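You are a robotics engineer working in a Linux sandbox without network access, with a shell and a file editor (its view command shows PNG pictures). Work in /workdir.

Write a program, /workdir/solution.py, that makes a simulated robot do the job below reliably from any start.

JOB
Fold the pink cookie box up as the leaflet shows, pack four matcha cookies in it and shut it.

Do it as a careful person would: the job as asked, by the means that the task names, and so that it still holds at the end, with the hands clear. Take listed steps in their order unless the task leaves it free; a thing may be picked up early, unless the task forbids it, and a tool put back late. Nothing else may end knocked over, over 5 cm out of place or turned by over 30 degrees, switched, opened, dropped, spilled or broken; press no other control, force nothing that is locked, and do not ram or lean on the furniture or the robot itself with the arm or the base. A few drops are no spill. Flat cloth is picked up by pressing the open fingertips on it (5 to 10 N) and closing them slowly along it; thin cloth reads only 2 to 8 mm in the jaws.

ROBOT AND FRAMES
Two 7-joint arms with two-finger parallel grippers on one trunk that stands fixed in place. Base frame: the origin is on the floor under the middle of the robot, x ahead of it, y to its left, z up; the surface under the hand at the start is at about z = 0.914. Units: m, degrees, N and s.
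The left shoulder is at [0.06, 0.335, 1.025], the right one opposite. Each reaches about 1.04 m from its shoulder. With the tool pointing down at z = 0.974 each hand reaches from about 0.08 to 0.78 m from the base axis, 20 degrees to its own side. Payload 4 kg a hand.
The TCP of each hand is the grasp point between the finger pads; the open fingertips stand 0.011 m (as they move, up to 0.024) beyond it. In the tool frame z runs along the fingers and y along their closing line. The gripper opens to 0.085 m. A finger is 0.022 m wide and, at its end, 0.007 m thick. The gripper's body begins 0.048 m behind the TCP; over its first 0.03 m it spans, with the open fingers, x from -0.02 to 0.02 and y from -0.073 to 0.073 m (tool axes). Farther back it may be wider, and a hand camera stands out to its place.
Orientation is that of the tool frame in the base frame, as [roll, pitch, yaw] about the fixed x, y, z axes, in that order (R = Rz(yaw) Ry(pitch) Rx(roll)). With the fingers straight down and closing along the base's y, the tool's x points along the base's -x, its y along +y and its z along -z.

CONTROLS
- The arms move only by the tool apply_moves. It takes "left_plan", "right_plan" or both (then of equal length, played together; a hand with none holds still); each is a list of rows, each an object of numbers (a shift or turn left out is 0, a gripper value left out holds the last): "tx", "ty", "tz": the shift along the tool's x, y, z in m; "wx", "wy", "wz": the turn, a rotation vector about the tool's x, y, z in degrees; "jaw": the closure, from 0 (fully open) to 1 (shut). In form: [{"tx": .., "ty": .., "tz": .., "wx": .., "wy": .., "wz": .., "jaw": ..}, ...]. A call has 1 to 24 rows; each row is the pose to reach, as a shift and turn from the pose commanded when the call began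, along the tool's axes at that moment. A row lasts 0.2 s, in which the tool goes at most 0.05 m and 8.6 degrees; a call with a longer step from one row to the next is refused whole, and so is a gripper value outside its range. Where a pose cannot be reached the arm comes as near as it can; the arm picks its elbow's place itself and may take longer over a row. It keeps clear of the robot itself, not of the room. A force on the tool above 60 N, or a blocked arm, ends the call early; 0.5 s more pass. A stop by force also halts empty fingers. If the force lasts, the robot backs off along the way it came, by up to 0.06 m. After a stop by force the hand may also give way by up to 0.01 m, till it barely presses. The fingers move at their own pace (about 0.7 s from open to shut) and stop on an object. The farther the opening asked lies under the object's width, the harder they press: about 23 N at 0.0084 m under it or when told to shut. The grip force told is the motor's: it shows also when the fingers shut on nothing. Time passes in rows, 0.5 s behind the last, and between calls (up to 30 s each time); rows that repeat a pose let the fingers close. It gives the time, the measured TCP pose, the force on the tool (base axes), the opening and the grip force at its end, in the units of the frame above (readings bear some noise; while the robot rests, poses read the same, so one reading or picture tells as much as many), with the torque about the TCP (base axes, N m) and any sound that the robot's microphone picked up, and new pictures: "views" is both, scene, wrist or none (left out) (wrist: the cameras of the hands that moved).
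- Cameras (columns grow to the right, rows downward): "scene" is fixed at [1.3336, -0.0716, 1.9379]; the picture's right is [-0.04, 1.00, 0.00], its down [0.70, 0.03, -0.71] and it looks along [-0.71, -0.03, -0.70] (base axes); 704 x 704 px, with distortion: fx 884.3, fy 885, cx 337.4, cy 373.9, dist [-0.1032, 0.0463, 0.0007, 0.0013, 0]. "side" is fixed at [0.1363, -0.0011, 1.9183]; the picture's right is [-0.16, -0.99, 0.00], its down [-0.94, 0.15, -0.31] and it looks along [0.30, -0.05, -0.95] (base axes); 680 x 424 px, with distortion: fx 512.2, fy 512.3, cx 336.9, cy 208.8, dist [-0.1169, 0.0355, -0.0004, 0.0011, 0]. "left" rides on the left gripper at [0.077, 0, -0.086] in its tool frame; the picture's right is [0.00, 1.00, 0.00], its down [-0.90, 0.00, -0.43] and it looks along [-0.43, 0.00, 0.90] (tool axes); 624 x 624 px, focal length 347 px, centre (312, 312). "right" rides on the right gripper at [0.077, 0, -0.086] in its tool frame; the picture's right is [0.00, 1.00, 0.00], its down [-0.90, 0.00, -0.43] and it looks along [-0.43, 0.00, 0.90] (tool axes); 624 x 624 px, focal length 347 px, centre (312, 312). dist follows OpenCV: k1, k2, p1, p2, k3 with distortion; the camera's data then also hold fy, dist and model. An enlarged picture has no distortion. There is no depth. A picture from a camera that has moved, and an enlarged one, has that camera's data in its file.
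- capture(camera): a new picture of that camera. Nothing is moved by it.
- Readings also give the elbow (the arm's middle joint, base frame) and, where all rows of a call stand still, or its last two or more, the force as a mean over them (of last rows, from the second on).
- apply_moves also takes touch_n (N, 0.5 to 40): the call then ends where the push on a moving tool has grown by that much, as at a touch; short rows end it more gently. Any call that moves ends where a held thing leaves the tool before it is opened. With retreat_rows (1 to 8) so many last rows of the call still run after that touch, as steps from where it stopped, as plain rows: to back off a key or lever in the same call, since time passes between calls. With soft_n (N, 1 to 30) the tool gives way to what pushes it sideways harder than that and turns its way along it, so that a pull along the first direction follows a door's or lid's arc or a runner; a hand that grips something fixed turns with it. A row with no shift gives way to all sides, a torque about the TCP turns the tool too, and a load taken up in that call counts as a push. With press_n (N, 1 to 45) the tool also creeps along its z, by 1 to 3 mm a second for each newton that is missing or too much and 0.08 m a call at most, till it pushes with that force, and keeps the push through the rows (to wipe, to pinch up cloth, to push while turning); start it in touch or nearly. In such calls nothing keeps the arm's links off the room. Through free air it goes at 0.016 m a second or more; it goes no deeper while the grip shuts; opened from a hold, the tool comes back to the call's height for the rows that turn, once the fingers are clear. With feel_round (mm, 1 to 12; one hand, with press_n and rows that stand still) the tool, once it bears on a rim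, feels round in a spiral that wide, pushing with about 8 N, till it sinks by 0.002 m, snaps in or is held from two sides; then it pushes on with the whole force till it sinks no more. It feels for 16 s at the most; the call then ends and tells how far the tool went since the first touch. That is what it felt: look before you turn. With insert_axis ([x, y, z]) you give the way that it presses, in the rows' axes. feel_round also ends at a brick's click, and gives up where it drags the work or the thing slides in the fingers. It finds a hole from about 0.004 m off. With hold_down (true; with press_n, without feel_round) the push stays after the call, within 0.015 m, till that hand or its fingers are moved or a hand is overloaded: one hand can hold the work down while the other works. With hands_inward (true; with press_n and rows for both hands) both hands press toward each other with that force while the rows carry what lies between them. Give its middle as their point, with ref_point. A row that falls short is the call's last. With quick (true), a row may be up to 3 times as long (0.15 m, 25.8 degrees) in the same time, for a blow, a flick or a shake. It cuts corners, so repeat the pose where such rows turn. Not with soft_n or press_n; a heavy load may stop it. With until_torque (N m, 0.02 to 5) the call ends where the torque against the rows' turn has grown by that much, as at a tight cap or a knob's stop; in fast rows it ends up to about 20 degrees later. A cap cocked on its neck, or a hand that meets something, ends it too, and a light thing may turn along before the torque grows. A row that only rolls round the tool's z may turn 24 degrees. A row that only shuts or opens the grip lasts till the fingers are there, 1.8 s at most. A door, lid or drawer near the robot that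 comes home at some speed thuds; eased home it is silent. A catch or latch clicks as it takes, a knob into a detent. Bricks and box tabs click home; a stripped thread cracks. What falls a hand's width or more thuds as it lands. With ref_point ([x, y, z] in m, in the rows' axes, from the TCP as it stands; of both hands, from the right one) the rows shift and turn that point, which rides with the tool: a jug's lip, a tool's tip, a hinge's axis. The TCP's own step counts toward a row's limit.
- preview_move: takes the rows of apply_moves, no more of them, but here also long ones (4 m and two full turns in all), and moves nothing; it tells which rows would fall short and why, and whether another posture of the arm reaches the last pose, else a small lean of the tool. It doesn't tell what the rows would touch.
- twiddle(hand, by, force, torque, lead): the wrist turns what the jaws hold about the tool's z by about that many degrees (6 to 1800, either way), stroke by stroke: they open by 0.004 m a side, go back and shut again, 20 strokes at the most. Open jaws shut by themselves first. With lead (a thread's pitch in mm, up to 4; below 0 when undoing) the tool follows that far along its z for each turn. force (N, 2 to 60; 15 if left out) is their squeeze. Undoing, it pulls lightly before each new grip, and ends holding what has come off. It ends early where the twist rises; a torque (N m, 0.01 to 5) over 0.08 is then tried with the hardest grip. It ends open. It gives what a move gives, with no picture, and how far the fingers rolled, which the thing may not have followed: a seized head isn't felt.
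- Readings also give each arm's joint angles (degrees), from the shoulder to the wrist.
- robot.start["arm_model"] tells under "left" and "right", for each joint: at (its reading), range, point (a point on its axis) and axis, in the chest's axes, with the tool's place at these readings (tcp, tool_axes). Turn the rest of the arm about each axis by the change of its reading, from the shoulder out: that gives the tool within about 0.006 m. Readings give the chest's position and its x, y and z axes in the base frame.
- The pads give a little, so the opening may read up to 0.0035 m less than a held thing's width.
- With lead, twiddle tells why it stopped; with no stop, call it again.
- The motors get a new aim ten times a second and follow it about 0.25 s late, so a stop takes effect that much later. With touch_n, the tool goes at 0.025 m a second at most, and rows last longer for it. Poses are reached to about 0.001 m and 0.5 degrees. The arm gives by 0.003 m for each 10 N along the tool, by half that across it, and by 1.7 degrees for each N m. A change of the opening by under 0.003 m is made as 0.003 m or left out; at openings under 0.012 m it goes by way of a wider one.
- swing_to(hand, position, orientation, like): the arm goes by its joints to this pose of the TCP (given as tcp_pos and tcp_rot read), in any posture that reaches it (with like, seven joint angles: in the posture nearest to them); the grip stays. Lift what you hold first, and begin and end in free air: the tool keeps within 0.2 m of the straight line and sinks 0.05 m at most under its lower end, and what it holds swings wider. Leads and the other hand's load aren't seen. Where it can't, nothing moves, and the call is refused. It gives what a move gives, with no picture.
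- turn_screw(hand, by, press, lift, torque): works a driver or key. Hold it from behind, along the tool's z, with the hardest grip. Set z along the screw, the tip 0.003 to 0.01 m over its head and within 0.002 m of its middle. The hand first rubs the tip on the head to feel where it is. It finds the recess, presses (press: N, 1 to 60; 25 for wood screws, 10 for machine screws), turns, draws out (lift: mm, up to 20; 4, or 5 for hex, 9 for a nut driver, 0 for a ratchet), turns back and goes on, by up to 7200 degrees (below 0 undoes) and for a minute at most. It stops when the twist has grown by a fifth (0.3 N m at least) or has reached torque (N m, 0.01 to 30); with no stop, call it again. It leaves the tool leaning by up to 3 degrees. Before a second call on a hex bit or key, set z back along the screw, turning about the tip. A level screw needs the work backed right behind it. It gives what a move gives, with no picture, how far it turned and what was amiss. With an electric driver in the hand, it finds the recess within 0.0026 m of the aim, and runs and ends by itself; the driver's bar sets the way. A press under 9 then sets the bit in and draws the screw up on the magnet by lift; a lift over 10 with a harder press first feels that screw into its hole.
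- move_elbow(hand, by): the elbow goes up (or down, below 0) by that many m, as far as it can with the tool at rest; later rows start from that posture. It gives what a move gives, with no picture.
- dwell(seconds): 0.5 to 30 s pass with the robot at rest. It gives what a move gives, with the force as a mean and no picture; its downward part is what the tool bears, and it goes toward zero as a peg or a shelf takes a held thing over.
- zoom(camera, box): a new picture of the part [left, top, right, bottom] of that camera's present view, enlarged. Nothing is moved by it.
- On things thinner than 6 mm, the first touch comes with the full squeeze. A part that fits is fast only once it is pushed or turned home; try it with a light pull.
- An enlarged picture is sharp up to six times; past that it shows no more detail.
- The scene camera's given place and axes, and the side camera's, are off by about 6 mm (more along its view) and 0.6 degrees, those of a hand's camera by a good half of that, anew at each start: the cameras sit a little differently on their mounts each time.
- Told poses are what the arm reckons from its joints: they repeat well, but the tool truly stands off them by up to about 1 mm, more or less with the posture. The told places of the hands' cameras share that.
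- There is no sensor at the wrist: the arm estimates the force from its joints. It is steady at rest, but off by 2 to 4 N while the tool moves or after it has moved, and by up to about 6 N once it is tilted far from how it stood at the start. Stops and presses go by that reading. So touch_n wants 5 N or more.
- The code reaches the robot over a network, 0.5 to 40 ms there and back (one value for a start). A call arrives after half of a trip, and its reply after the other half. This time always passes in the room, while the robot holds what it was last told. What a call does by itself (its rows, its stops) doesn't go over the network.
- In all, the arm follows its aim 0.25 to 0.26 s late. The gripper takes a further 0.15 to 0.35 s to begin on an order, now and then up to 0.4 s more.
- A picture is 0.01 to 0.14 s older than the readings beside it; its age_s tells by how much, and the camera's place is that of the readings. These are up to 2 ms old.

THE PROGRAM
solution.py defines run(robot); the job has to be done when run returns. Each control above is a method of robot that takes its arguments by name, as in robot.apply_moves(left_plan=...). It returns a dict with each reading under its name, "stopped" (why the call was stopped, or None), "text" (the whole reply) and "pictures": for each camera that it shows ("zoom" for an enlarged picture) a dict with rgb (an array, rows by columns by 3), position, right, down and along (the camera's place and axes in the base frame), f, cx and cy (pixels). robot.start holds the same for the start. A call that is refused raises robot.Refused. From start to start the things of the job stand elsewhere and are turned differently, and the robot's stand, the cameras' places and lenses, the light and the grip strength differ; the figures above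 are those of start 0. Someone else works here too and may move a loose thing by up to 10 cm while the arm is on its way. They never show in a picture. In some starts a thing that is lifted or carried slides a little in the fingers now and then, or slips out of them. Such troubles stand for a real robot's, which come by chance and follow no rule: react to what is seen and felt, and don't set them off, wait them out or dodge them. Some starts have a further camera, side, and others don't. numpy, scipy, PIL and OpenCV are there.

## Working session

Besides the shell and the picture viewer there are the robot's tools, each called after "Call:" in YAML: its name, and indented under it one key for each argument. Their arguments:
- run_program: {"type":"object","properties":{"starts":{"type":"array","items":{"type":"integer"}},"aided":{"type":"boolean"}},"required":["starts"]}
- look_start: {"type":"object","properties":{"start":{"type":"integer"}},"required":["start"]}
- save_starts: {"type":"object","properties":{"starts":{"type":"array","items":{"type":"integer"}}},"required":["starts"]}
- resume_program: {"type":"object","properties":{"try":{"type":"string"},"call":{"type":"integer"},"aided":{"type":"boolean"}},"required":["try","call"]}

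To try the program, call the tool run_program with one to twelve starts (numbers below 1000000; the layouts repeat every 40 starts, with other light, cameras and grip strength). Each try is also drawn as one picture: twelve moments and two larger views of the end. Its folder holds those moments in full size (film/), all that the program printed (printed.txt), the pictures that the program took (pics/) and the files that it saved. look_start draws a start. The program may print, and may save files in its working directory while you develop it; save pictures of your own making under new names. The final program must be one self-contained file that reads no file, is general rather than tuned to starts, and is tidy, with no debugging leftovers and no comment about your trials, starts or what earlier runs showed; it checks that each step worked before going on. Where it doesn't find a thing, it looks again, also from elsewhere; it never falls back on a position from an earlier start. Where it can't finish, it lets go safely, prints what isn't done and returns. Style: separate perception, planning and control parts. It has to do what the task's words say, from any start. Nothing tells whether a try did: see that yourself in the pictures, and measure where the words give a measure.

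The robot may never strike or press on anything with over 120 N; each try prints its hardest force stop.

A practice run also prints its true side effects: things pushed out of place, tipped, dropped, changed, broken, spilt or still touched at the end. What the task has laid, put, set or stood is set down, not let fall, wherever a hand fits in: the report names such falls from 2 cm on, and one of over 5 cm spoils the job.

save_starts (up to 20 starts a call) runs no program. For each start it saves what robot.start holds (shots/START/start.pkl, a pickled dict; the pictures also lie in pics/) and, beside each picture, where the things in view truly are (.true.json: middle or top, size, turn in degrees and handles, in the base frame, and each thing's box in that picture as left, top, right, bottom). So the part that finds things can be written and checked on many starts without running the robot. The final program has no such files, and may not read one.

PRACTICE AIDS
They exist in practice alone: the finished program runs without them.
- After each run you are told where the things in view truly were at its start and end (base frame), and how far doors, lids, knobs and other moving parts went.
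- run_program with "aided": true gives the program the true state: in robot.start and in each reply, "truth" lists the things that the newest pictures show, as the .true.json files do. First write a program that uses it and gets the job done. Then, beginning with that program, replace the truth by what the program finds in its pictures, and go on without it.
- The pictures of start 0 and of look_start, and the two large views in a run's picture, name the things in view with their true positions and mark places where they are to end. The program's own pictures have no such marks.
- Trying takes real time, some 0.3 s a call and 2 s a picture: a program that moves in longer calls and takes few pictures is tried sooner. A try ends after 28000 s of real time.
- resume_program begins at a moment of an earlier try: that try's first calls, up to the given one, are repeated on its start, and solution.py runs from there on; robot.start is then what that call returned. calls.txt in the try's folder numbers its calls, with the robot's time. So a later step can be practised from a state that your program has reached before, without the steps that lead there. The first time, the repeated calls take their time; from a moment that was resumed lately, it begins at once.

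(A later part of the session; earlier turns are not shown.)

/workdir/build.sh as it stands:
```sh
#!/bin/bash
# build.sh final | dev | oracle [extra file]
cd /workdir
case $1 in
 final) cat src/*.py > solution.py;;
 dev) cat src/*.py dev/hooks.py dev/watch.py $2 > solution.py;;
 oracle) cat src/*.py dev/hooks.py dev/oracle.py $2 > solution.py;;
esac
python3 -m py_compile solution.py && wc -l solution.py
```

```bash
cd /workdir && ./build.sh dev && cat dev/hooks.py | head -80 && cat dev/watch.py | head -80 && cat dev/scan.py
```

```text
1932 solution.py


# ---------------- development hooks ----------------
import sys, pickle, time, traceback
_log = open('log.txt', 'w')
def log(*a): _log.write(' '.join(str(x) for x in a) + '\n'); _log.flush()
def short(n): return n.replace(' wing','wg').replace('near','n').replace('far','f') if 'wing' in n else ''.join(w[0] for w in n.split()) if ' ' in n else n
EDGES = {(445,-122):300,(653,-160):450,(612,-110):450,(488,-47):350,(518,-110):350,(512,-203):350,(480,-193):350,(417,-109):300,(527,-97):350,(465,-210):250,(591,-133):450,(479,-3):300,(483,-129):250,(503,-89):350,(635,-144):400,(606,-231):400,(530,-106):400,(535,-112):300,(496,-177):300,(535,-197):350}
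PIVOT = {'near side':(-76.5,0),'far side':(76.5,0),'back wall':(0,-81.6),'front wall':(0,81.6),'lid':(0,-131.6),'flap':(0,-284.6),'wall top':(0,131.6),'inner wall':(0,138.2)}
def tname(n):
    n = n.replace('pink cookie box', '').strip().replace('right', 'near').replace('left', 'far').replace('lid wing', 'wing').replace('lid flap', 'flap')
    return n or 'base'
def true_box(things, prior):
    T = {tname(t['name']): t for t in things if 'pink' in t['name']}
    folds = {n: float(t['now']) for n, t in T.items() if 'now' in t}
    box = (prior or Box(0, 0, 0)).folded(folds)
    if 'base' in T and box.tipped and 'back wall' not in folds: box = box.folded({'back wall': T['base']['tilt']})
    F = box.panel_frames(); A = []; B = []
    for n, t in T.items():
        if n in PIVOT and n not in ('flap', 'inner wall', 'wall top') or n == 'flap' and box['lid'] < 8 and 'lid' in folds and 'back wall' in folds:
            A.append(apply(F[n], (*PIVOT[n], 1.5))[:2]); B.append(np.array(t['pivot'][:2]) * 1000)
        if n == 'base': A.append(apply(F[n], (0, 0, 1.5))[:2]); B.append(np.array(t['centre'][:2]) * 1000)
    if not A: return None, folds
    A = np.array(A); B = np.array(B); a = A - A.mean(0); b = B - B.mean(0)
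    yaws = [np.degrees(np.arctan2(*(-np.array(T[n]['axis'][:2]))[::-1])) for n in ('back wall', 'lid', 'flap') if n in T and False]
    y0 = T['base']['yaw'] % 360 - 180 if 'base' in T else box.yaw
    w = (a * a).sum(); yaw = np.degrees(np.arctan2((a[:, 0] * b[:, 1] - a[:, 1] * b[:, 0]).sum(), (a * b).sum())) if w > 1 else y0
    yaw = (yaw * w + y0 * 3000) / (w + 3000)
    o = B.mean(0) - turn((0, 0, yaw))[:2, :2] @ A.mean(0)
    return replace(box, x=o[0], y=o[1], yaw=yaw), folds
def where():
    f = sys._getframe(); names = []
    while f:
        if isinstance(f.f_locals.get('self'), Job) and f.f_code.co_name not in ('go', 'look', '<genexpr>'): names.append(f.f_code.co_name)
        f = f.f_back
    return '/'.join(names[::-1][-2:])
def describe(box, names=None):
    return '(%.1f %.1f %.1f) ' % (box.x, box.y, box.yaw) + ' '.join('%s=%.0f' % (short(n), v) for n, v in box.folds.items() if (n in names if names is not None else abs(v) > .5))
_note0 = Arms._note
def _note(self, reply):
    _note0(self, reply)
    extra = [l[:150] for l in reply['text'].split('\n') if 'out of reach' in l or 'stopped' in l or 'short' in l]
    if extra or reply.get('heard'): log('   !', '%.0f' % reply['time_s'], where(), reply.get('heard') or '', *extra)
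    f = max(np.linalg.norm(reply[h + '_force']) for h in (LEFT, RIGHT))
    _trace.write(repr((round(reply['time_s'], 1), where(), [(np.round(self.tip(h), 1).tolist(), np.round(self.force(h), 1).tolist(), round(self.opening(h), 1) + 1j * round(reply[h + '_grip_force'], 1), np.round(self.angles(h)).astype(int).tolist()) for h in (LEFT, RIGHT)])) + '\n'); _trace.flush()
Arms._note = _note; _trace = open('trace.txt', 'w')
_picture0 = Arms.picture
def _picture(self, camera):
    r = self.robot.capture(camera=camera); p = r['pictures'][camera]
    p['truth'] = r.get('truth') or []; p['name'] = camera; p['outline'] = self.outline(); p['serial'] = _picture.n = getattr(_picture, 'n', 0) + 1
    p['reading'] = {k: v for k, v in self.reading.items() if k.startswith(('left_', 'right_', 'time'))}
    pickle.dump({**p, 'rgb': cv2.imencode('.png', np.asarray(p['rgb']))[1]}, _pics); _pics.flush()
    return p
Arms.picture = _picture; _pics = open('pictures.pkl', 'wb'); _looks = open('looks.pkl', 'wb')
def record(kind, eyes, pictures, prior, extra=None):
    pickle.dump(dict(kind=kind, where=where(), serials=[p['serial'] for p in pictures], prior=prior and vars(prior), result=eyes.box and vars(eyes.box), extra=extra, t=eyes.arms.reading['time_s']), _looks); _looks.flush()
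def things_of(pictures): return [t for p in pictures for t in p['truth']]
_view0 = View.__init__
def _view(self, camera, picture, *a): _view0(self, camera, picture, *a); self.picture = picture
View.__init__ = _view
_fit0 = fit
def fit(*a, **k):
    fit.last = _fit0(*a, **k); fit.all.append(fit.last); return fit.last
fit.all = []
def state(eyes): return dict(mounts=eyes.mounts, counter=eyes.counter and tuple(eyes.counter), cookies=eyes.cookies, fixed=eyes.fixed)
def report(kind, eyes, views, prior, ok, changed=()):
    pics = [v.picture for v in views]; things = things_of(pics); tb, folds = true_box(things, eyes.box) if things and eyes.box else (None, {})
    record(kind, eyes, pics, prior, dict(changed=list(changed), ok=ok, **state(eyes)))
    f = next((f for f in fit.all if f.box is eyes.box), fit.last); n = len(fit.all); fit.all = []; b = f.box
    names = [k for k in PANELS if k in changed or prior and abs(b[k] - prior[k]) > 3.5 or k in folds and abs(folds[k] - b[k]) > 6]
    log('%.0f' % eyes.arms.reading['time_s'], '#%d' % pics[0]['serial'], where(), 'OK' if ok else 'FAIL', '(%.0f %.0f %.1f)' % (b.x, b.y, b.yaw),
        'err %.1f %.1f %.1f' % (b.x - tb.x, b.y - tb.y, b.yaw - tb.yaw) if tb else '', '%.2f' % f.share, f.matched.tolist(), 'S' * (n > 2),
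        *['%s=%.0f%s' % (short(k), b[k], '/%.0f' % folds[k] if k in folds else '') for k in names])
class Eyes(Eyes):
    def find_blank(self, views):
        ok = super().find_blank(views); report('find', self, views, None, ok); return ok
    def survey(self, views):
        prior = self.box; ok = super().survey(views); report('calibrate', self, views, prior, ok); log('counter', *self.counter or (), self.fixed); record('model', self, [], None, self.arms.robot.start['arm_model']); return ok
    def track(self, views, changed, **k):
        prior = self.box; ok = super().track(views, changed, **k); report('track', self, views, prior, ok, changed); return ok
    def spot_cookies(self, views):
        super().spot_cookies(views); pics = [v.picture for v in views]; record('cookies', self, pics, self.box, state(self))
        T = [np.array([*t['centre'][:2], t['foot_top_z'][0]]) * 1000 for t in things_of(pics) if t['name'] == 'matcha cookie']
        log('%.0f' % self.arms.reading['time_s'], '#%d' % pics[0]['serial'], 'cookies', where()[:4], *[str(np.round(apply(inverse(self.box.frame), c)).astype(int).tolist()) + ('~%.0f' % min(np.linalg.norm(c - t) for t in T) if T else '') for c in self.cookies], *['TILT%d' % t['tilt'] for t in pics[0]['truth'] if t['name'] == 'matcha cookie' and t['tilt'] > 20])
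_print0 = print
def print(*a): _print0(*a); log(*a)
_JobError0 = JobError.__init__
def _err(self, *a): Exception.__init__(self, *a); log('!!! JobError', where(), *a)
JobError.__init__ = _err
import sys,glob,re
for d in sorted(glob.glob('/workdir/runs/%s*'%sys.argv[1])):
    L=open(d+'/log.txt').read().split('\n'); print('==',d.split('/')[-1],len(L))
    for l in L:
        m=re.search(r'err (\S+) (\S+) (\S+)',l); big=m and (abs(float(m[1]))>3.2 or abs(float(m[2]))>3.2 or abs(float(m[3]))>1.2)
        fe=[x for x in re.findall(r'(\w+)=(-?\d+)/(-?\d+)',l) if abs(int(x[1])-int(x[2]))>7 and x[0] not in('wt','iw')]
        ck=[int(x) for x in re.findall(r'~(\d+)',l) if int(x)>5] if ' cookies pack' in l or 'cookies surv' in l else []
        if 'FAIL' in l or ' S ' in l+' ' or '!' in l and not l.rstrip().endswith('click, click') or big or fe or ck or 'Stopped' in l: print(l[:int(sys.argv[2]) if sys.argv[2:] else 150])
```

Call:
run_program:
  starts: [0,1,7,43,50,46,49,51,52,54,56,58]
  aided: true

```text
start 0: the program ran to its end; ended at 809 s after 548 calls; force stops 0; side effects: none; picture: runs/063_start0/film.png
truly, at the start (base frame, m): pink cookie box middle [0.445, -0.122, 0.915], turned -153.0 degrees; matcha cookie middle [0.443, 0.211, 0.923], turned -16.0 degrees; pink cookie box inside top [0.446, -0.124, 0.917], turned -153.0 degrees; matcha cookie middle [0.627, 0.112, 0.923], turned 112.0 degrees; matcha cookie middle [0.365, 0.103, 0.923], turned -78.0 degrees; matcha cookie middle [0.538, 0.09, 0.923], turned 72.0 degrees; pink cookie box right back ear middle [0.403, -0.263, 0.915], turned to 0.0 degrees (shut 90.0, open 0.0); pink cookie box right side middle [0.354, -0.168, 0.915], turned to -0.0 degrees (shut 90.0, open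 0.0); pink cookie box back wall middle [0.493, -0.218, 0.915], turned to -0.0 degrees (shut 90.0, open 0.0); pink cookie box right lid wing middle [0.459, -0.352, 0.915], turned to 0.0 degrees (shut 90.0, open 0.0); pink cookie box lid middle [0.539, -0.308, 0.915], turned to 0.0 degrees (shut 90.0, open 0.0); pink cookie box right front ear middle [0.306, -0.072, 0.915], turned to -0.0 degrees (shut 90.0, open 0.0); pink cookie box left back ear middle [0.584, -0.171, 0.915], turned to 0.0 degrees (shut 90.0, open 0.0); pink cookie box left side middle [0.536, -0.076, 0.915], turned to -0.0 degrees (shut 90.0, open 0.0); pink cookie box front wall middle [0.397, -0.027, 0.915], turned to -0.0 degrees (shut 90.0, open 0.0); pink cookie box inner wall middle [0.372, 0.023, 0.915], turned to 0.0 degrees (shut 90.0, open 0.0)
truly, at the end (base frame, m): pink cookie box middle [0.454, -0.104, 0.915], turned 179.0 degrees; pink cookie box back wall middle [0.453, -0.186, 0.941], turned to 87.6 degrees (shut 90.0, open 0.0); pink cookie box left back ear middle [0.501, -0.183, 0.941], turned to 89.4 degrees (shut 90.0, open 0.0); pink cookie box right lid wing middle [0.384, -0.107, 0.944], turned to 96.9 degrees (shut 90.0, open 0.0); pink cookie box lid middle [0.454, -0.111, 0.964], turned to 93.8 degrees (shut 90.0, open 0.0); pink cookie box right side middle [0.377, -0.103, 0.941], turned to 89.6 degrees (shut 90.0, open 0.0); white rose middle [0.702, 0.536, 0.93], turned -103.0 degrees; white rose middle [0.726, 0.572, 0.942], turned -143.0 degrees; pink cookie box left lid wing middle [0.523, -0.109, 0.944], turned to 96.9 degrees (shut 90.0, open 0.0); white rose middle [0.719, 0.499, 0.93], turned -99.0 degrees; pink cookie box left side middle [0.531, -0.105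, 0.941], turned to 89.5 degrees (shut 90.0, open 0.0); pink cookie box wall top middle [0.455, -0.025, 0.965], turned to 91.6 degrees (shut 90.0, open 0.0); white rose middle [0.744, 0.523, 0.93], turned -96.0 degrees; pink cookie box lid flap middle [0.455, -0.034, 0.941], turned to 85.9 degrees (shut 90.0, open 0.0); pink cookie box inner wall middle [0.455, -0.029, 0.941], turned to 87.6 degrees (shut 90.0, open 0.0); white rose middle [0.762, 0.569, 0.943], turned -64.0 degrees
truly, parts that move: pink cookie box right back ear turns from 90 (shut) to 0 (open) degrees: 0 at the start, -27.2 to 157.3 on the way, 90.3 at the end; pink cookie box right side turns from 90 (shut) to 0 (open) degrees: -0 at the start, -0 to 145.9 on the way, 89.6 at the end; pink cookie box back wall turns from 90 (shut) to 0 (open) degrees: -0 at the start, -0.1 to 90.5 on the way, 87.6 at the end; pink cookie box right lid wing turns from 90 (shut) to 0 (open) degrees: 0 at the start, 0 to 166.6 on the way, 96.9 at the end; pink cookie box lid turns from 90 (shut) to 0 (open) degrees: 0 at the start, -0.3 to 93.8 on the way, 93.8 at the end; pink cookie box right front ear turns from 90 (shut) to 0 (open) degrees: -0 at the start, -27.3 to 149.7 on the way, 89.6 at the end; pink cookie box left back ear turns from 90 (shut) to 0 (open) degrees: 0 at the start, -27.3 to 157.6 on the way, 89.4 at the end; pink cookie box left side turns from 90 (shut) to 0 (open) degrees: -0 at the start, -0 to 146 on the way, 89.5 at the end
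The box is folded, packed with four cookies and shut.

start 1: the program ran to its end; ended at 794 s after 529 calls; force stops 0; side effects: none; picture: runs/063_start1/film.png
truly, at the start (base frame, m): pink cookie box middle [0.653, -0.16, 0.915], turned 160.0 degrees; matcha cookie middle [0.581, 0.132, 0.923], turned -6.0 degrees; pink cookie box inside top [0.652, -0.162, 0.917], turned 160.0 degrees; matcha cookie middle [0.702, 0.186, 0.923], turned 104.0 degrees; matcha cookie middle [0.664, 0.105, 0.923], turned 52.0 degrees; matcha cookie middle [0.508, 0.127, 0.923], turned -80.0 degrees; pink cookie box right back ear middle [0.522, -0.227, 0.915], turned to 0.0 degrees (shut 90.0, open 0.0); pink cookie box right side middle [0.557, -0.126, 0.915], turned to -0.0 degrees (shut 90.0, open 0.0); pink cookie box right lid wing middle [0.496, -0.329, 0.915], turned to 0.0 degrees (shut 90.0, open 0.0); pink cookie box right front ear middle [0.593, -0.025, 0.915], turned to -0.0 degrees (shut 90.0, open 0.0); pink cookie box back wall middle [0.617, -0.261, 0.915], turned to -0.0 degrees (shut 90.0, open 0.0); pink cookie box lid middle [0.583, -0.357, 0.915], turned to 0.0 degrees (shut 90.0, open 0.0)
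truly, at the end (base frame, m): pink cookie box middle [0.545, -0.108, 0.915], turned -180.0 degrees; pink cookie box inside top [0.545, -0.109, 0.917], turned -180.0 degrees; pink cookie box back wall middle [0.545, -0.19, 0.941], turned to 87.6 degrees (shut 90.0, open 0.0); pink cookie box right lid wing middle [0.475, -0.112, 0.945], turned to 96.6 degrees (shut 90.0, open 0.0); pink cookie box right side middle [0.469, -0.108, 0.941], turned to 89.9 degrees (shut 90.0, open 0.0); pink cookie box left back ear middle [0.594, -0.186, 0.941], turned to 89.4 degrees (shut 90.0, open 0.0); pink cookie box lid middle [0.545, -0.115, 0.964], turned to 93.5 degrees (shut 90.0, open 0.0); pink cookie box left lid wing middle [0.615, -0.112, 0.945], turned to 97.0 degrees (shut 90.0, open 0.0)
truly, parts that move: pink cookie box right back ear turns from 90 (shut) to 0 (open) degrees: 0 at the start, -26.6 to 156.5 on the way, 89.4 at the end; pink cookie box right side turns from 90 (shut) to 0 (open) degrees: -0 at the start, -0 to 145.7 on the way, 89.9 at the end; pink cookie box right lid wing turns from 90 (shut) to 0 (open) degrees: 0 at the start, 0 to 166.1 on the way, 96.6 at the end; pink cookie box right front ear turns from 90 (shut) to 0 (open) degrees: -0 at the start, -26.6 to 150.1 on the way, 89.6 at the end; pink cookie box back wall turns from 90 (shut) to 0 (open) degrees: -0 at the start, -0.2 to 90.5 on the way, 87.6 at the end; pink cookie box lid turns from 90 (shut) to 0 (open) degrees: 0 at the start, -0.3 to 93.5 on the way, 93.5 at the end; pink cookie box lid flap turns from 90 (shut) to 0 (open) degrees: 0 at the start, 0 to 104.9 on the way, 86.3 at the end; pink cookie box left lid wing turns from 90 (shut) to 0 (open) degrees: 0 at the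 start, 0 to 167.8 on the way, 97 at the end
The box is folded, packed with four cookies and shut.

start 7: the program ran to its end; ended at 803 s after 545 calls; force stops 0; side effects: none; picture: runs/063_start7/film.png
truly, at the start (base frame, m): pink cookie box middle [0.417, -0.109, 0.915], turned -162.0 degrees; matcha cookie middle [0.406, 0.169, 0.923], turned -36.0 degrees; pink cookie box inside top [0.418, -0.111, 0.917], turned -162.0 degrees; matcha cookie middle [0.491, 0.114, 0.923], turned 20.0 degrees; matcha cookie middle [0.453, 0.269, 0.923], turned -60.0 degrees; matcha cookie middle [0.598, 0.188, 0.923], turned 128.0 degrees; pink cookie box inner wall middle [0.367, 0.046, 0.915], turned to 0.0 degrees (shut 90.0, open 0.0); pink cookie box right side middle [0.32, -0.14, 0.915], turned to -0.0 degrees (shut 90.0, open 0.0); pink cookie box wall top middle [0.376, 0.02, 0.915], turned to -0.0 degrees (shut 90.0, open 0.0); pink cookie box right front ear middle [0.288, -0.038, 0.915], turned to -0.0 degrees (shut 90.0, open 0.0); pink cookie box front wall middle [0.384, -0.007, 0.915], turned to -0.0 degrees (shut 90.0, open 0.0); pink cookie box left front ear middle [0.481, 0.024, 0.915], turned to -0.0 degrees (shut 90.0, open 0.0); pink cookie box right back ear middle [0.353, -0.241, 0.915], turned to 0.0 degrees (shut 90.0, open 0.0); pink cookie box back wall middle [0.45, -0.211, 0.915], turned to -0.0 degrees (shut 90.0, open 0.0); pink cookie box left side middle [0.514, -0.078, 0.915], turned to -0.0 degrees (shut 90.0, open 0.0); white rose middle [0.702, 0.536, 0.93], turned -103.0 degrees
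truly, at the end (base frame, m): pink cookie box middle [0.459, -0.087, 0.915], turned -180.0 degrees; pink cookie box back wall middle [0.459, -0.169, 0.941], turned to 87.5 degrees (shut 90.0, open 0.0); pink cookie box left back ear middle [0.507, -0.165, 0.941], turned to 89.4 degrees (shut 90.0, open 0.0); pink cookie box right lid wing middle [0.389, -0.091, 0.945], turned to 97.1 degrees (shut 90.0, open 0.0); pink cookie box lid middle [0.459, -0.094, 0.965], turned to 93.1 degrees (shut 90.0, open 0.0); pink cookie box right side middle [0.382, -0.087, 0.941], turned to 89.6 degrees (shut 90.0, open 0.0); white rose middle [0.702, 0.536, 0.93], turned -103.0 degrees; white rose middle [0.726, 0.572, 0.942], turned -143.0 degrees; pink cookie box left lid wing middle [0.529, -0.091, 0.945], turned to 95.6 degrees (shut 90.0, open 0.0); white rose middle [0.719, 0.499, 0.93], turned -99.0 degrees; pink cookie box left side middle [0.535, -0.087, 0.941], turned to 89.4 degrees (shut 90.0, open 0.0); pink cookie box wall top middle [0.459, -0.008, 0.966], turned to 85.8 degrees (shut 90.0, open 0.0); pink cookie box lid flap middle [0.459, -0.017, 0.943], turned to 86.6 degrees (shut 90.0, open 0.0); white rose middle [0.744, 0.523, 0.93], turned -96.0 degrees; pink cookie box inner wall middle [0.459, -0.012, 0.941], turned to 93.4 degrees (shut 90.0, open 0.0); white rose middle [0.762, 0.569, 0.943], turned -64.0 degrees
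truly, parts that move: pink cookie box inner wall turns from 90 (shut) to 0 (open) degrees: 0 at the start, 0 to 109.5 on the way, 93.4 at the end; pink cookie box right side turns from 90 (shut) to 0 (open) degrees: -0 at the start, -0 to 146.7 on the way, 89.6 at the end; pink cookie box wall top turns from 90 (shut) to 0 (open) degrees: -0 at the start, -0 to 98.1 on the way, 85.8 at the end; pink cookie box right front ear turns from 90 (shut) to 0 (open) degrees: -0 at the start, -27.9 to 149.5 on the way, 89.6 at the end; pink cookie box front wall turns from 90 (shut) to 0 (open) degrees: -0 at the start, -0 to 90.6 on the way, 89.4 at the end; pink cookie box left front ear turns from 90 (shut) to 0 (open) degrees: -0 at the start, -24.5 to 149.3 on the way, 89.6 at the end; pink cookie box right back ear turns from 90 (shut) to 0 (open) degrees: 0 at the start, -27.9 to 156.1 on the way, 90.1 at the end; pink cookie box back wall turns from 90 (shut) to 0 (open) degrees: -0 at the start, -0.5 to 90.5 on the way, 87.5 at the end
The box is folded, packed with four cookies and shut.

start 43: the program ran to its end; ended at 818 s after 540 calls; force stops 0; side effects: none; picture: runs/063_start43/film.png
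truly, at the start (base frame, m): pink cookie box middle [0.488, -0.047, 0.915], turned -173.0 degrees; matcha cookie middle [0.496, 0.172, 0.923], turned -20.0 degrees; pink cookie box inside top [0.488, -0.048, 0.917], turned -173.0 degrees; matcha cookie middle [0.576, 0.172, 0.923], turned 50.0 degrees; matcha cookie middle [0.621, 0.262, 0.923], turned 132.0 degrees; matcha cookie middle [0.476, 0.266, 0.923], turned -102.0 degrees; pink cookie box right side middle [0.387, -0.058, 0.915], turned to -0.0 degrees (shut 90.0, open 0.0); pink cookie box right back ear middle [0.399, -0.164, 0.915], turned to 0.0 degrees (shut 90.0, open 0.0); pink cookie box right front ear middle [0.374, 0.048, 0.915], turned to -0.0 degrees (shut 90.0, open 0.0); pink cookie box inner wall middle [0.469, 0.115, 0.915], turned to 0.0 degrees (shut 90.0, open 0.0); pink cookie box back wall middle [0.5, -0.153, 0.915], turned to -0.0 degrees (shut 90.0, open 0.0); pink cookie box wall top middle [0.472, 0.087, 0.915], turned to -0.0 degrees (shut 90.0, open 0.0); pink cookie box front wall middle [0.475, 0.059, 0.915], turned to -0.0 degrees (shut 90.0, open 0.0); pink cookie box right lid wing middle [0.421, -0.267, 0.915], turned to 0.0 degrees (shut 90.0, open 0.0); pink cookie box lid middle [0.511, -0.254, 0.915], turned to 0.0 degrees (shut 90.0, open 0.0); pink cookie box left side middle [0.589, -0.035, 0.915], turned to -0.0 degrees (shut 90.0, open 0.0)
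truly, at the end (base frame, m): pink cookie box middle [0.482, -0.022, 0.915], turned -180.0 degrees; pink cookie box back wall middle [0.482, -0.105, 0.941], turned to 87.5 degrees (shut 90.0, open 0.0); pink cookie box left back ear middle [0.531, -0.101, 0.941], turned to 89.4 degrees (shut 90.0, open 0.0); pink cookie box right lid wing middle [0.412, -0.027, 0.945], turned to 96.7 degrees (shut 90.0, open 0.0); pink cookie box right side middle [0.405, -0.023, 0.941], turned to 89.5 degrees (shut 90.0, open 0.0); pink cookie box lid middle [0.482, -0.03, 0.965], turned to 93.1 degrees (shut 90.0, open 0.0); white rose middle [0.752, 0.536, 0.93], turned -103.0 degrees; pink cookie box wall top middle [0.481, 0.056, 0.966], turned to 84.9 degrees (shut 90.0, open 0.0); pink cookie box front wall middle [0.481, 0.059, 0.941], turned to 89.4 degrees (shut 90.0, open 0.0); white rose middle [0.776, 0.572, 0.942], turned -143.0 degrees; pink cookie box left lid wing middle [0.552, -0.026, 0.945], turned to 95.4 degrees (shut 90.0, open 0.0); pink cookie box inner wall middle [0.481, 0.052, 0.941], turned to 94.2 degrees (shut 90.0, open 0.0); pink cookie box lid flap middle [0.481, 0.048, 0.943], turned to 86.6 degrees (shut 90.0, open 0.0); pink cookie box left side middle [0.558, -0.022, 0.941], turned to 89.4 degrees (shut 90.0, open 0.0); pink cookie box left front ear middle [0.529, 0.056, 0.941], turned to 89.6 degrees (shut 90.0, open 0.0)
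truly, parts that move: pink cookie box right side turns from 90 (shut) to 0 (open) degrees: -0 at the start, -0 to 145.9 on the way, 89.5 at the end; pink cookie box right back ear turns from 90 (shut) to 0 (open) degrees: 0 at the start, -27.1 to 155.8 on the way, 90.1 at the end; pink cookie box right front ear turns from 90 (shut) to 0 (open) degrees: -0 at the start, -27.1 to 148.8 on the way, 89.6 at the end; pink cookie box inner wall turns from 90 (shut) to 0 (open) degrees: 0 at the start, 0 to 109.5 on the way, 94.2 at the end; pink cookie box back wall turns from 90 (shut) to 0 (open) degrees: -0 at the start, -0.2 to 90.5 on the way, 87.5 at the end; pink cookie box wall top turns from 90 (shut) to 0 (open) degrees: -0 at the start, -0 to 98.2 on the way, 84.9 at the end; pink cookie box front wall turns from 90 (shut) to 0 (open) degrees: -0 at the start, -0 to 90.5 on the way, 89.4 at the end; pink cookie box right lid wing turns from 90 (shut) to 0 (open) degrees: 0 at the start, 0 to 166.3 on the way, 96.7 at the end
The box is folded, packed with four cookies and shut.

start 50: the program ran to its end; ended at 833 s after 552 calls; force stops 0; side effects: none; picture: runs/063_start50/film.png
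truly, at the start (base frame, m): pink cookie box middle [0.591, -0.133, 0.915], turned 148.0 degrees; matcha cookie middle [0.535, 0.091, 0.923], turned -3.0 degrees; pink cookie box inside top [0.59, -0.134, 0.917], turned 148.0 degrees; matcha cookie middle [0.752, 0.099, 0.923], turned 103.0 degrees; matcha cookie middle [0.516, 0.166, 0.923], turned -78.0 degrees; matcha cookie middle [0.643, 0.109, 0.923], turned 50.0 degrees; pink cookie box right back ear middle [0.448, -0.169, 0.915], turned to 0.0 degrees (shut 90.0, open 0.0); pink cookie box right side middle [0.504, -0.079, 0.915], turned to -0.0 degrees (shut 90.0, open 0.0); pink cookie box right lid wing middle [0.402, -0.264, 0.915], turned to 0.0 degrees (shut 90.0, open 0.0); pink cookie box back wall middle [0.534, -0.223, 0.915], turned to -0.0 degrees (shut 90.0, open 0.0); pink cookie box lid middle [0.481, -0.31, 0.915], turned to -0.0 degrees (shut 90.0, open 0.0); pink cookie box right front ear middle [0.561, 0.012, 0.915], turned to -0.0 degrees (shut 90.0, open 0.0); pink cookie box left back ear middle [0.621, -0.276, 0.915], turned to 0.0 degrees (shut 90.0, open 0.0); pink cookie box lid flap middle [0.43, -0.392, 0.915], turned to 0.0 degrees (shut 90.0, open 0.0); pink cookie box left lid wing middle [0.557, -0.36, 0.915], turned to 0.0 degrees (shut 90.0, open 0.0); pink cookie box front wall middle [0.647, -0.042, 0.915], turned to -0.0 degrees (shut 90.0, open 0.0)
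truly, at the end (base frame, m): pink cookie box middle [0.549, -0.107, 0.915], turned -179.0 degrees; pink cookie box right back ear middle [0.501, -0.186, 0.941], turned to 89.4 degrees (shut 90.0, open 0.0); pink cookie box back wall middle [0.55, -0.19, 0.941], turned to 87.5 degrees (shut 90.0, open 0.0); pink cookie box right lid wing middle [0.479, -0.112, 0.946], turned to 97.1 degrees (shut 90.0, open 0.0); pink cookie box right side middle [0.472, -0.108, 0.941], turned to 89.7 degrees (shut 90.0, open 0.0); pink cookie box left back ear middle [0.599, -0.185, 0.941], turned to 89.4 degrees (shut 90.0, open 0.0); pink cookie box lid middle [0.549, -0.114, 0.965], turned to 93.0 degrees (shut 90.0, open 0.0)
truly, parts that move: pink cookie box right back ear turns from 90 (shut) to 0 (open) degrees: 0 at the start, -24.4 to 155.6 on the way, 89.4 at the end; pink cookie box right side turns from 90 (shut) to 0 (open) degrees: -0 at the start, -0 to 144.9 on the way, 89.7 at the end; pink cookie box right lid wing turns from 90 (shut) to 0 (open) degrees: 0 at the start, 0 to 166.9 on the way, 97.1 at the end; pink cookie box back wall turns from 90 (shut) to 0 (open) degrees: -0 at the start, -0.1 to 90.5 on the way, 87.5 at the end; pink cookie box lid turns from 90 (shut) to 0 (open) degrees: -0 at the start, -0.3 to 93 on the way, 93 at the end; pink cookie box right front ear turns from 90 (shut) to 0 (open) degrees: -0 at the start, -24.5 to 147.8 on the way, 89.6 at the end; pink cookie box left back ear turns from 90 (shut) to 0 (open) degrees: 0 at the start, -24.2 to 158.3 on the way, 89.4 at the end; pink cookie box lid flap turns from 90 (shut) to 0 (open) degrees: 0 at the start, 0 to 107.8 on the way, 86.6 at the end
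The box is folded, packed with four cookies and shut.

start 46: the program ran to its end; ended at 815 s after 536 calls; force stops 0; side effects: none; picture: runs/063_start46/film.png
truly, at the start (base frame, m): pink cookie box middle [0.48, -0.193, 0.915], turned 150.0 degrees; matcha cookie middle [0.644, 0.153, 0.923], turned 108.0 degrees; pink cookie box inside top [0.479, -0.195, 0.917], turned 150.0 degrees; matcha cookie middle [0.417, 0.086, 0.923], turned -97.0 degrees; matcha cookie middle [0.494, 0.093, 0.923], turned -24.0 degrees; matcha cookie middle [0.576, 0.072, 0.923], turned 50.0 degrees; pink cookie box right side middle [0.392, -0.143, 0.915], turned to -0.0 degrees (shut 90.0, open 0.0); pink cookie box right back ear middle [0.339, -0.236, 0.915], turned to 0.0 degrees (shut 90.0, open 0.0); pink cookie box back wall middle [0.427, -0.286, 0.915], turned to -0.0 degrees (shut 90.0, open 0.0); pink cookie box right front ear middle [0.445, -0.05, 0.915], turned to -0.0 degrees (shut 90.0, open 0.0); pink cookie box front wall middle [0.533, -0.101, 0.915], turned to -0.0 degrees (shut 90.0, open 0.0); pink cookie box wall top middle [0.547, -0.076, 0.915], turned to -0.0 degrees (shut 90.0, open 0.0); pink cookie box left side middle [0.569, -0.244, 0.915], turned to -0.0 degrees (shut 90.0, open 0.0); pink cookie box inner wall middle [0.561, -0.052, 0.915], turned to -0.0 degrees (shut 90.0, open 0.0); pink cookie box left back ear middle [0.516, -0.336, 0.915], turned to 0.0 degrees (shut 90.0, open 0.0); pink cookie box left front ear middle [0.622, -0.15, 0.915], turned to -0.0 degrees (shut 90.0, open 0.0)
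truly, at the end (base frame, m): pink cookie box middle [0.481, -0.112, 0.915], turned 179.0 degrees; pink cookie box back wall middle [0.48, -0.195, 0.941], turned to 87.6 degrees (shut 90.0, open 0.0); pink cookie box left back ear middle [0.529, -0.191, 0.941], turned to 89.5 degrees (shut 90.0, open 0.0); pink cookie box right lid wing middle [0.412, -0.116, 0.945], turned to 96.5 degrees (shut 90.0, open 0.0); pink cookie box right side middle [0.405, -0.111, 0.941], turned to 89.5 degrees (shut 90.0, open 0.0); pink cookie box lid middle [0.481, -0.119, 0.964], turned to 93.7 degrees (shut 90.0, open 0.0); pink cookie box left lid wing middle [0.551, -0.117, 0.945], turned to 95.7 degrees (shut 90.0, open 0.0); pink cookie box left side middle [0.558, -0.113, 0.941], turned to 89.5 degrees (shut 90.0, open 0.0); pink cookie box wall top middle [0.482, -0.034, 0.966], turned to 89.2 degrees (shut 90.0, open 0.0); white rose middle [0.752, 0.436, 0.93], turned -103.0 degrees; pink cookie box lid flap middle [0.482, -0.042, 0.942], turned to 86.1 degrees (shut 90.0, open 0.0); pink cookie box inner wall middle [0.482, -0.038, 0.941], turned to 89.9 degrees (shut 90.0, open 0.0); white rose middle [0.776, 0.472, 0.942], turned -143.0 degrees
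truly, parts that move: pink cookie box right side turns from 90 (shut) to 0 (open) degrees: -0 at the start, -0 to 145.4 on the way, 89.5 at the end; pink cookie box right back ear turns from 90 (shut) to 0 (open) degrees: 0 at the start, -25.9 to 156.3 on the way, 90.1 at the end; pink cookie box back wall turns from 90 (shut) to 0 (open) degrees: -0 at the start, -0.2 to 90.5 on the way, 87.6 at the end; pink cookie box right front ear turns from 90 (shut) to 0 (open) degrees: -0 at the start, -25.9 to 148.7 on the way, 89.6 at the end; pink cookie box front wall turns from 90 (shut) to 0 (open) degrees: -0 at the start, -0 to 90.6 on the way, 89.4 at the end; pink cookie box wall top turns from 90 (shut) to 0 (open) degrees: -0 at the start, -0 to 98.1 on the way, 89.2 at the end; pink cookie box left side turns from 90 (shut) to 0 (open) degrees: -0 at the start, -0 to 144.8 on the way, 89.5 at the end; pink cookie box inner wall turns from 90 (shut) to 0 (open) degrees: -0 at the start, -0 to 109.5 on the way, 89.9 at the end
The box is folded, packed with four cookies and shut.

start 49: the program ran to its end; ended at 818 s after 551 calls; force stops 0; side effects: none; picture: runs/063_start49/film.png
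truly, at the start (base frame, m): pink cookie box middle [0.465, -0.21, 0.915], turned 170.0 degrees; matcha cookie middle [0.564, 0.045, 0.923], turned 114.0 degrees; pink cookie box inside top [0.464, -0.212, 0.917], turned 170.0 degrees; matcha cookie middle [0.306, 0.033, 0.923], turned -62.0 degrees; matcha cookie middle [0.476, 0.022, 0.923], turned 50.0 degrees; matcha cookie middle [0.398, 0.042, 0.923], turned -9.0 degrees; pink cookie box right side middle [0.364, -0.193, 0.915], turned to -0.0 degrees (shut 90.0, open 0.0); pink cookie box right back ear middle [0.347, -0.298, 0.915], turned to 0.0 degrees (shut 90.0, open 0.0); pink cookie box right front ear middle [0.382, -0.087, 0.915], turned to -0.0 degrees (shut 90.0, open 0.0); pink cookie box back wall middle [0.447, -0.315, 0.915], turned to -0.0 degrees (shut 90.0, open 0.0); pink cookie box front wall middle [0.482, -0.105, 0.915], turned to -0.0 degrees (shut 90.0, open 0.0); pink cookie box inner wall middle [0.492, -0.049, 0.915], turned to 0.0 degrees (shut 90.0, open 0.0); pink cookie box wall top middle [0.487, -0.077, 0.915], turned to -0.0 degrees (shut 90.0, open 0.0); pink cookie box right lid wing middle [0.339, -0.404, 0.915], turned to 0.0 degrees (shut 90.0, open 0.0); pink cookie box left side middle [0.565, -0.227, 0.915], turned to -0.0 degrees (shut 90.0, open 0.0); white rose middle [0.652, 0.386, 0.93], turned -103.0 degrees
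truly, at the end (base frame, m): pink cookie box middle [0.373, -0.117, 0.915], turned 180.0 degrees; pink cookie box back wall middle [0.373, -0.2, 0.941], turned to 87.6 degrees (shut 90.0, open 0.0); pink cookie box left back ear middle [0.422, -0.196, 0.941], turned to 89.4 degrees (shut 90.0, open 0.0); pink cookie box lid middle [0.373, -0.124, 0.964], turned to 93.6 degrees (shut 90.0, open 0.0); pink cookie box right lid wing middle [0.304, -0.121, 0.945], turned to 97.1 degrees (shut 90.0, open 0.0); pink cookie box right side middle [0.297, -0.117, 0.941], turned to 89.7 degrees (shut 90.0, open 0.0); pink cookie box left lid wing middle [0.443, -0.122, 0.945], turned to 97.1 degrees (shut 90.0, open 0.0); white rose middle [0.676, 0.422, 0.942], turned -143.0 degrees; pink cookie box left side middle [0.45, -0.117, 0.941], turned to 89.8 degrees (shut 90.0, open 0.0); white rose middle [0.652, 0.386, 0.93], turned -103.0 degrees; pink cookie box wall top middle [0.374, -0.039, 0.966], turned to 90.4 degrees (shut 90.0, open 0.0); pink cookie box lid flap middle [0.374, -0.047, 0.942], turned to 86.1 degrees (shut 90.0, open 0.0); pink cookie box inner wall middle [0.374, -0.042, 0.941], turned to 88.8 degrees (shut 90.0, open 0.0); white rose middle [0.712, 0.419, 0.943], turned -64.0 degrees; clear flower sleeve middle [0.728, 0.407, 0.938], its own corners [[0.673, 0.532, 0.926], [0.601, 0.284, 0.957], [0.858, 0.286, 0.947], [0.781, 0.534, 0.929]], 87% lying open; pink cookie box front wall middle [0.374, -0.035, 0.941], turned to 89.4 degrees (shut 90.0, open 0.0)
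truly, parts that move: pink cookie box right side turns from 90 (shut) to 0 (open) degrees: -0 at the start, -0 to 145.6 on the way, 89.7 at the end; pink cookie box right back ear turns from 90 (shut) to 0 (open) degrees: 0 at the start, -26.3 to 157.1 on the way, 90.3 at the end; pink cookie box right front ear turns from 90 (shut) to 0 (open) degrees: -0 at the start, -26.4 to 149.1 on the way, 89.6 at the end; pink cookie box back wall turns from 90 (shut) to 0 (open) degrees: -0 at the start, -0.2 to 90.5 on the way, 87.6 at the end; pink cookie box front wall turns from 90 (shut) to 0 (open) degrees: -0 at the start, -0 to 90.6 on the way, 89.4 at the end; pink cookie box inner wall turns from 90 (shut) to 0 (open) degrees: 0 at the start, 0 to 109.8 on the way, 88.8 at the end; pink cookie box wall top turns from 90 (shut) to 0 (open) degrees: -0 at the start, -0 to 98.2 on the way, 90.4 at the end; pink cookie box right lid wing turns from 90 (shut) to 0 (open) degrees: 0 at the start, 0 to 167.1 on the way, 97.1 at the end
The box is folded, packed with four cookies and shut.

start 51: the program ran to its end; ended at 821 s after 573 calls; force stops 0; side effects: matcha cookie was let fall 4 cm into its place; picture: runs/063_start51/film.png
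truly, at the start (base frame, m): pink cookie box middle [0.479, -0.003, 0.915], turned 169.0 degrees; matcha cookie middle [0.526, 0.222, 0.923], turned 50.0 degrees; pink cookie box inside top [0.478, -0.004, 0.917], turned 169.0 degrees; matcha cookie middle [0.566, 0.301, 0.923], turned 102.0 degrees; matcha cookie middle [0.375, 0.224, 0.923], turned -1.0 degrees; matcha cookie middle [0.428, 0.315, 0.923], turned -115.0 degrees; pink cookie box left side middle [0.579, -0.022, 0.915], turned to -0.0 degrees (shut 90.0, open 0.0); pink cookie box left back ear middle [0.558, -0.126, 0.915], turned to 0.0 degrees (shut 90.0, open 0.0); pink cookie box back wall middle [0.459, -0.108, 0.915], turned to -0.0 degrees (shut 90.0, open 0.0); pink cookie box left front ear middle [0.599, 0.084, 0.915], turned to -0.0 degrees (shut 90.0, open 0.0); pink cookie box front wall middle [0.499, 0.102, 0.915], turned to -0.0 degrees (shut 90.0, open 0.0); pink cookie box wall top middle [0.504, 0.13, 0.915], turned to -0.0 degrees (shut 90.0, open 0.0); pink cookie box right side middle [0.379, 0.016, 0.915], turned to -0.0 degrees (shut 90.0, open 0.0); box leaflet middle [0.757, 0.08, 1.038], turned -91.0 degrees; pink cookie box right back ear middle [0.359, -0.088, 0.915], turned to 0.0 degrees (shut 90.0, open 0.0); pink cookie box inner wall middle [0.509, 0.157, 0.915], turned to 0.0 degrees (shut 90.0, open 0.0)
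truly, at the end (base frame, m): pink cookie box middle [0.46, 0.021, 0.915], turned -180.0 degrees; white rose middle [0.702, 0.586, 0.93], turned -103.0 degrees; pink cookie box back wall middle [0.461, -0.062, 0.941], turned to 87.5 degrees (shut 90.0, open 0.0); pink cookie box wall top middle [0.459, 0.099, 0.965], turned to 91.5 degrees (shut 90.0, open 0.0); pink cookie box front wall middle [0.459, 0.103, 0.941], turned to 89.4 degrees (shut 90.0, open 0.0); white rose middle [0.726, 0.622, 0.942], turned -143.0 degrees; pink cookie box inner wall middle [0.459, 0.095, 0.941], turned to 87.6 degrees (shut 90.0, open 0.0); pink cookie box lid flap middle [0.459, 0.091, 0.943], turned to 86.6 degrees (shut 90.0, open 0.0); pink cookie box left back ear middle [0.509, -0.057, 0.941], turned to 89.4 degrees (shut 90.0, open 0.0); white rose middle [0.719, 0.549, 0.93], turned -99.0 degrees; pink cookie box left front ear middle [0.507, 0.1, 0.941], turned to 89.6 degrees (shut 90.0, open 0.0); pink cookie box right lid wing middle [0.391, 0.016, 0.945], turned to 97.5 degrees (shut 90.0, open 0.0); pink cookie box lid middle [0.46, 0.014, 0.965], turned to 93.1 degrees (shut 90.0, open 0.0); pink cookie box right side middle [0.383, 0.02, 0.941], turned to 89.8 degrees (shut 90.0, open 0.0); white rose middle [0.744, 0.573, 0.93], turned -96.0 degrees; white rose middle [0.762, 0.619, 0.943], turned -64.0 degrees
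truly, parts that move: pink cookie box left side turns from 90 (shut) to 0 (open) degrees: -0 at the start, -0 to 145.9 on the way, 89.4 at the end; pink cookie box left back ear turns from 90 (shut) to 0 (open) degrees: 0 at the start, -27.1 to 158.3 on the way, 89.4 at the end; pink cookie box back wall turns from 90 (shut) to 0 (open) degrees: -0 at the start, -0.1 to 90.5 on the way, 87.5 at the end; pink cookie box left front ear turns from 90 (shut) to 0 (open) degrees: -0 at the start, -27.1 to 151.1 on the way, 89.6 at the end; pink cookie box front wall turns from 90 (shut) to 0 (open) degrees: -0 at the start, -0 to 90.6 on the way, 89.4 at the end; pink cookie box wall top turns from 90 (shut) to 0 (open) degrees: -0 at the start, -0 to 98.1 on the way, 91.5 at the end; pink cookie box right side turns from 90 (shut) to 0 (open) degrees: -0 at the start, -0 to 144.1 on the way, 89.8 at the end; pink cookie box right back ear turns from 90 (shut) to 0 (open) degrees: 0 at the start, -22.3 to 158.2 on the way, 90.7 at the end
The box is folded, packed with four cookies and shut.

start 52: the program ran to its end; ended at 780 s after 514 calls; force stops 0; side effects: none; picture: runs/063_start52/film.png
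truly, at the start (base frame, m): pink cookie box middle [0.483, -0.129, 0.915], turned -180.0 degrees; matcha cookie middle [0.307, 0.119, 0.923], turned -90.0 degrees; pink cookie box inside top [0.483, -0.13, 0.917], turned -180.0 degrees; matcha cookie middle [0.383, 0.128, 0.923], turned -28.0 degrees; matcha cookie middle [0.573, 0.133, 0.923], turned 120.0 degrees; matcha cookie middle [0.474, 0.123, 0.923], turned 50.0 degrees; pink cookie box right side middle [0.381, -0.129, 0.915], turned to -0.0 degrees (shut 90.0, open 0.0); pink cookie box front wall middle [0.483, -0.022, 0.915], turned to -0.0 degrees (shut 90.0, open 0.0); pink cookie box right front ear middle [0.381, -0.021, 0.915], turned to -0.0 degrees (shut 90.0, open 0.0); pink cookie box wall top middle [0.483, 0.006, 0.915], turned to -0.0 degrees (shut 90.0, open 0.0); pink cookie box back wall middle [0.483, -0.236, 0.915], turned to -0.0 degrees (shut 90.0, open 0.0); pink cookie box right back ear middle [0.382, -0.235, 0.915], turned to 0.0 degrees (shut 90.0, open 0.0); pink cookie box left side middle [0.585, -0.129, 0.915], turned to -0.0 degrees (shut 90.0, open 0.0); pink cookie box inner wall middle [0.483, 0.034, 0.915], turned to 0.0 degrees (shut 90.0, open 0.0); pink cookie box left front ear middle [0.584, -0.021, 0.915], turned to -0.0 degrees (shut 90.0, open 0.0); pink cookie box left back ear middle [0.585, -0.235, 0.915], turned to 0.0 degrees (shut 90.0, open 0.0)
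truly, at the end (base frame, m): pink cookie box middle [0.392, -0.121, 0.915], turned 178.0 degrees; pink cookie box right back ear middle [0.341, -0.198, 0.941], turned to 89.4 degrees (shut 90.0, open 0.0); pink cookie box back wall middle [0.39, -0.203, 0.941], turned to 87.6 degrees (shut 90.0, open 0.0); pink cookie box left back ear middle [0.439, -0.201, 0.941], turned to 89.4 degrees (shut 90.0, open 0.0); white rose middle [0.652, 0.486, 0.93], turned -103.0 degrees; white rose middle [0.676, 0.522, 0.942], turned -143.0 degrees; pink cookie box lid middle [0.392, -0.128, 0.964], turned to 93.4 degrees (shut 90.0, open 0.0); pink cookie box right lid wing middle [0.323, -0.123, 0.945], turned to 96.9 degrees (shut 90.0, open 0.0); pink cookie box right side middle [0.316, -0.119, 0.941], turned to 89.5 degrees (shut 90.0, open 0.0); pink cookie box left lid wing middle [0.462, -0.127, 0.945], turned to 95.4 degrees (shut 90.0, open 0.0); pink cookie box left side middle [0.469, -0.123, 0.941], turned to 89.5 degrees (shut 90.0, open 0.0); white rose middle [0.669, 0.449, 0.93], turned -99.0 degrees; white rose middle [0.712, 0.519, 0.943], turned -64.0 degrees; white rose middle [0.694, 0.473, 0.93], turned -96.0 degrees; pink cookie box wall top middle [0.395, -0.042, 0.966], turned to 87.1 degrees (shut 90.0, open 0.0); pink cookie box lid flap middle [0.394, -0.051, 0.943], turned to 86.4 degrees (shut 90.0, open 0.0)
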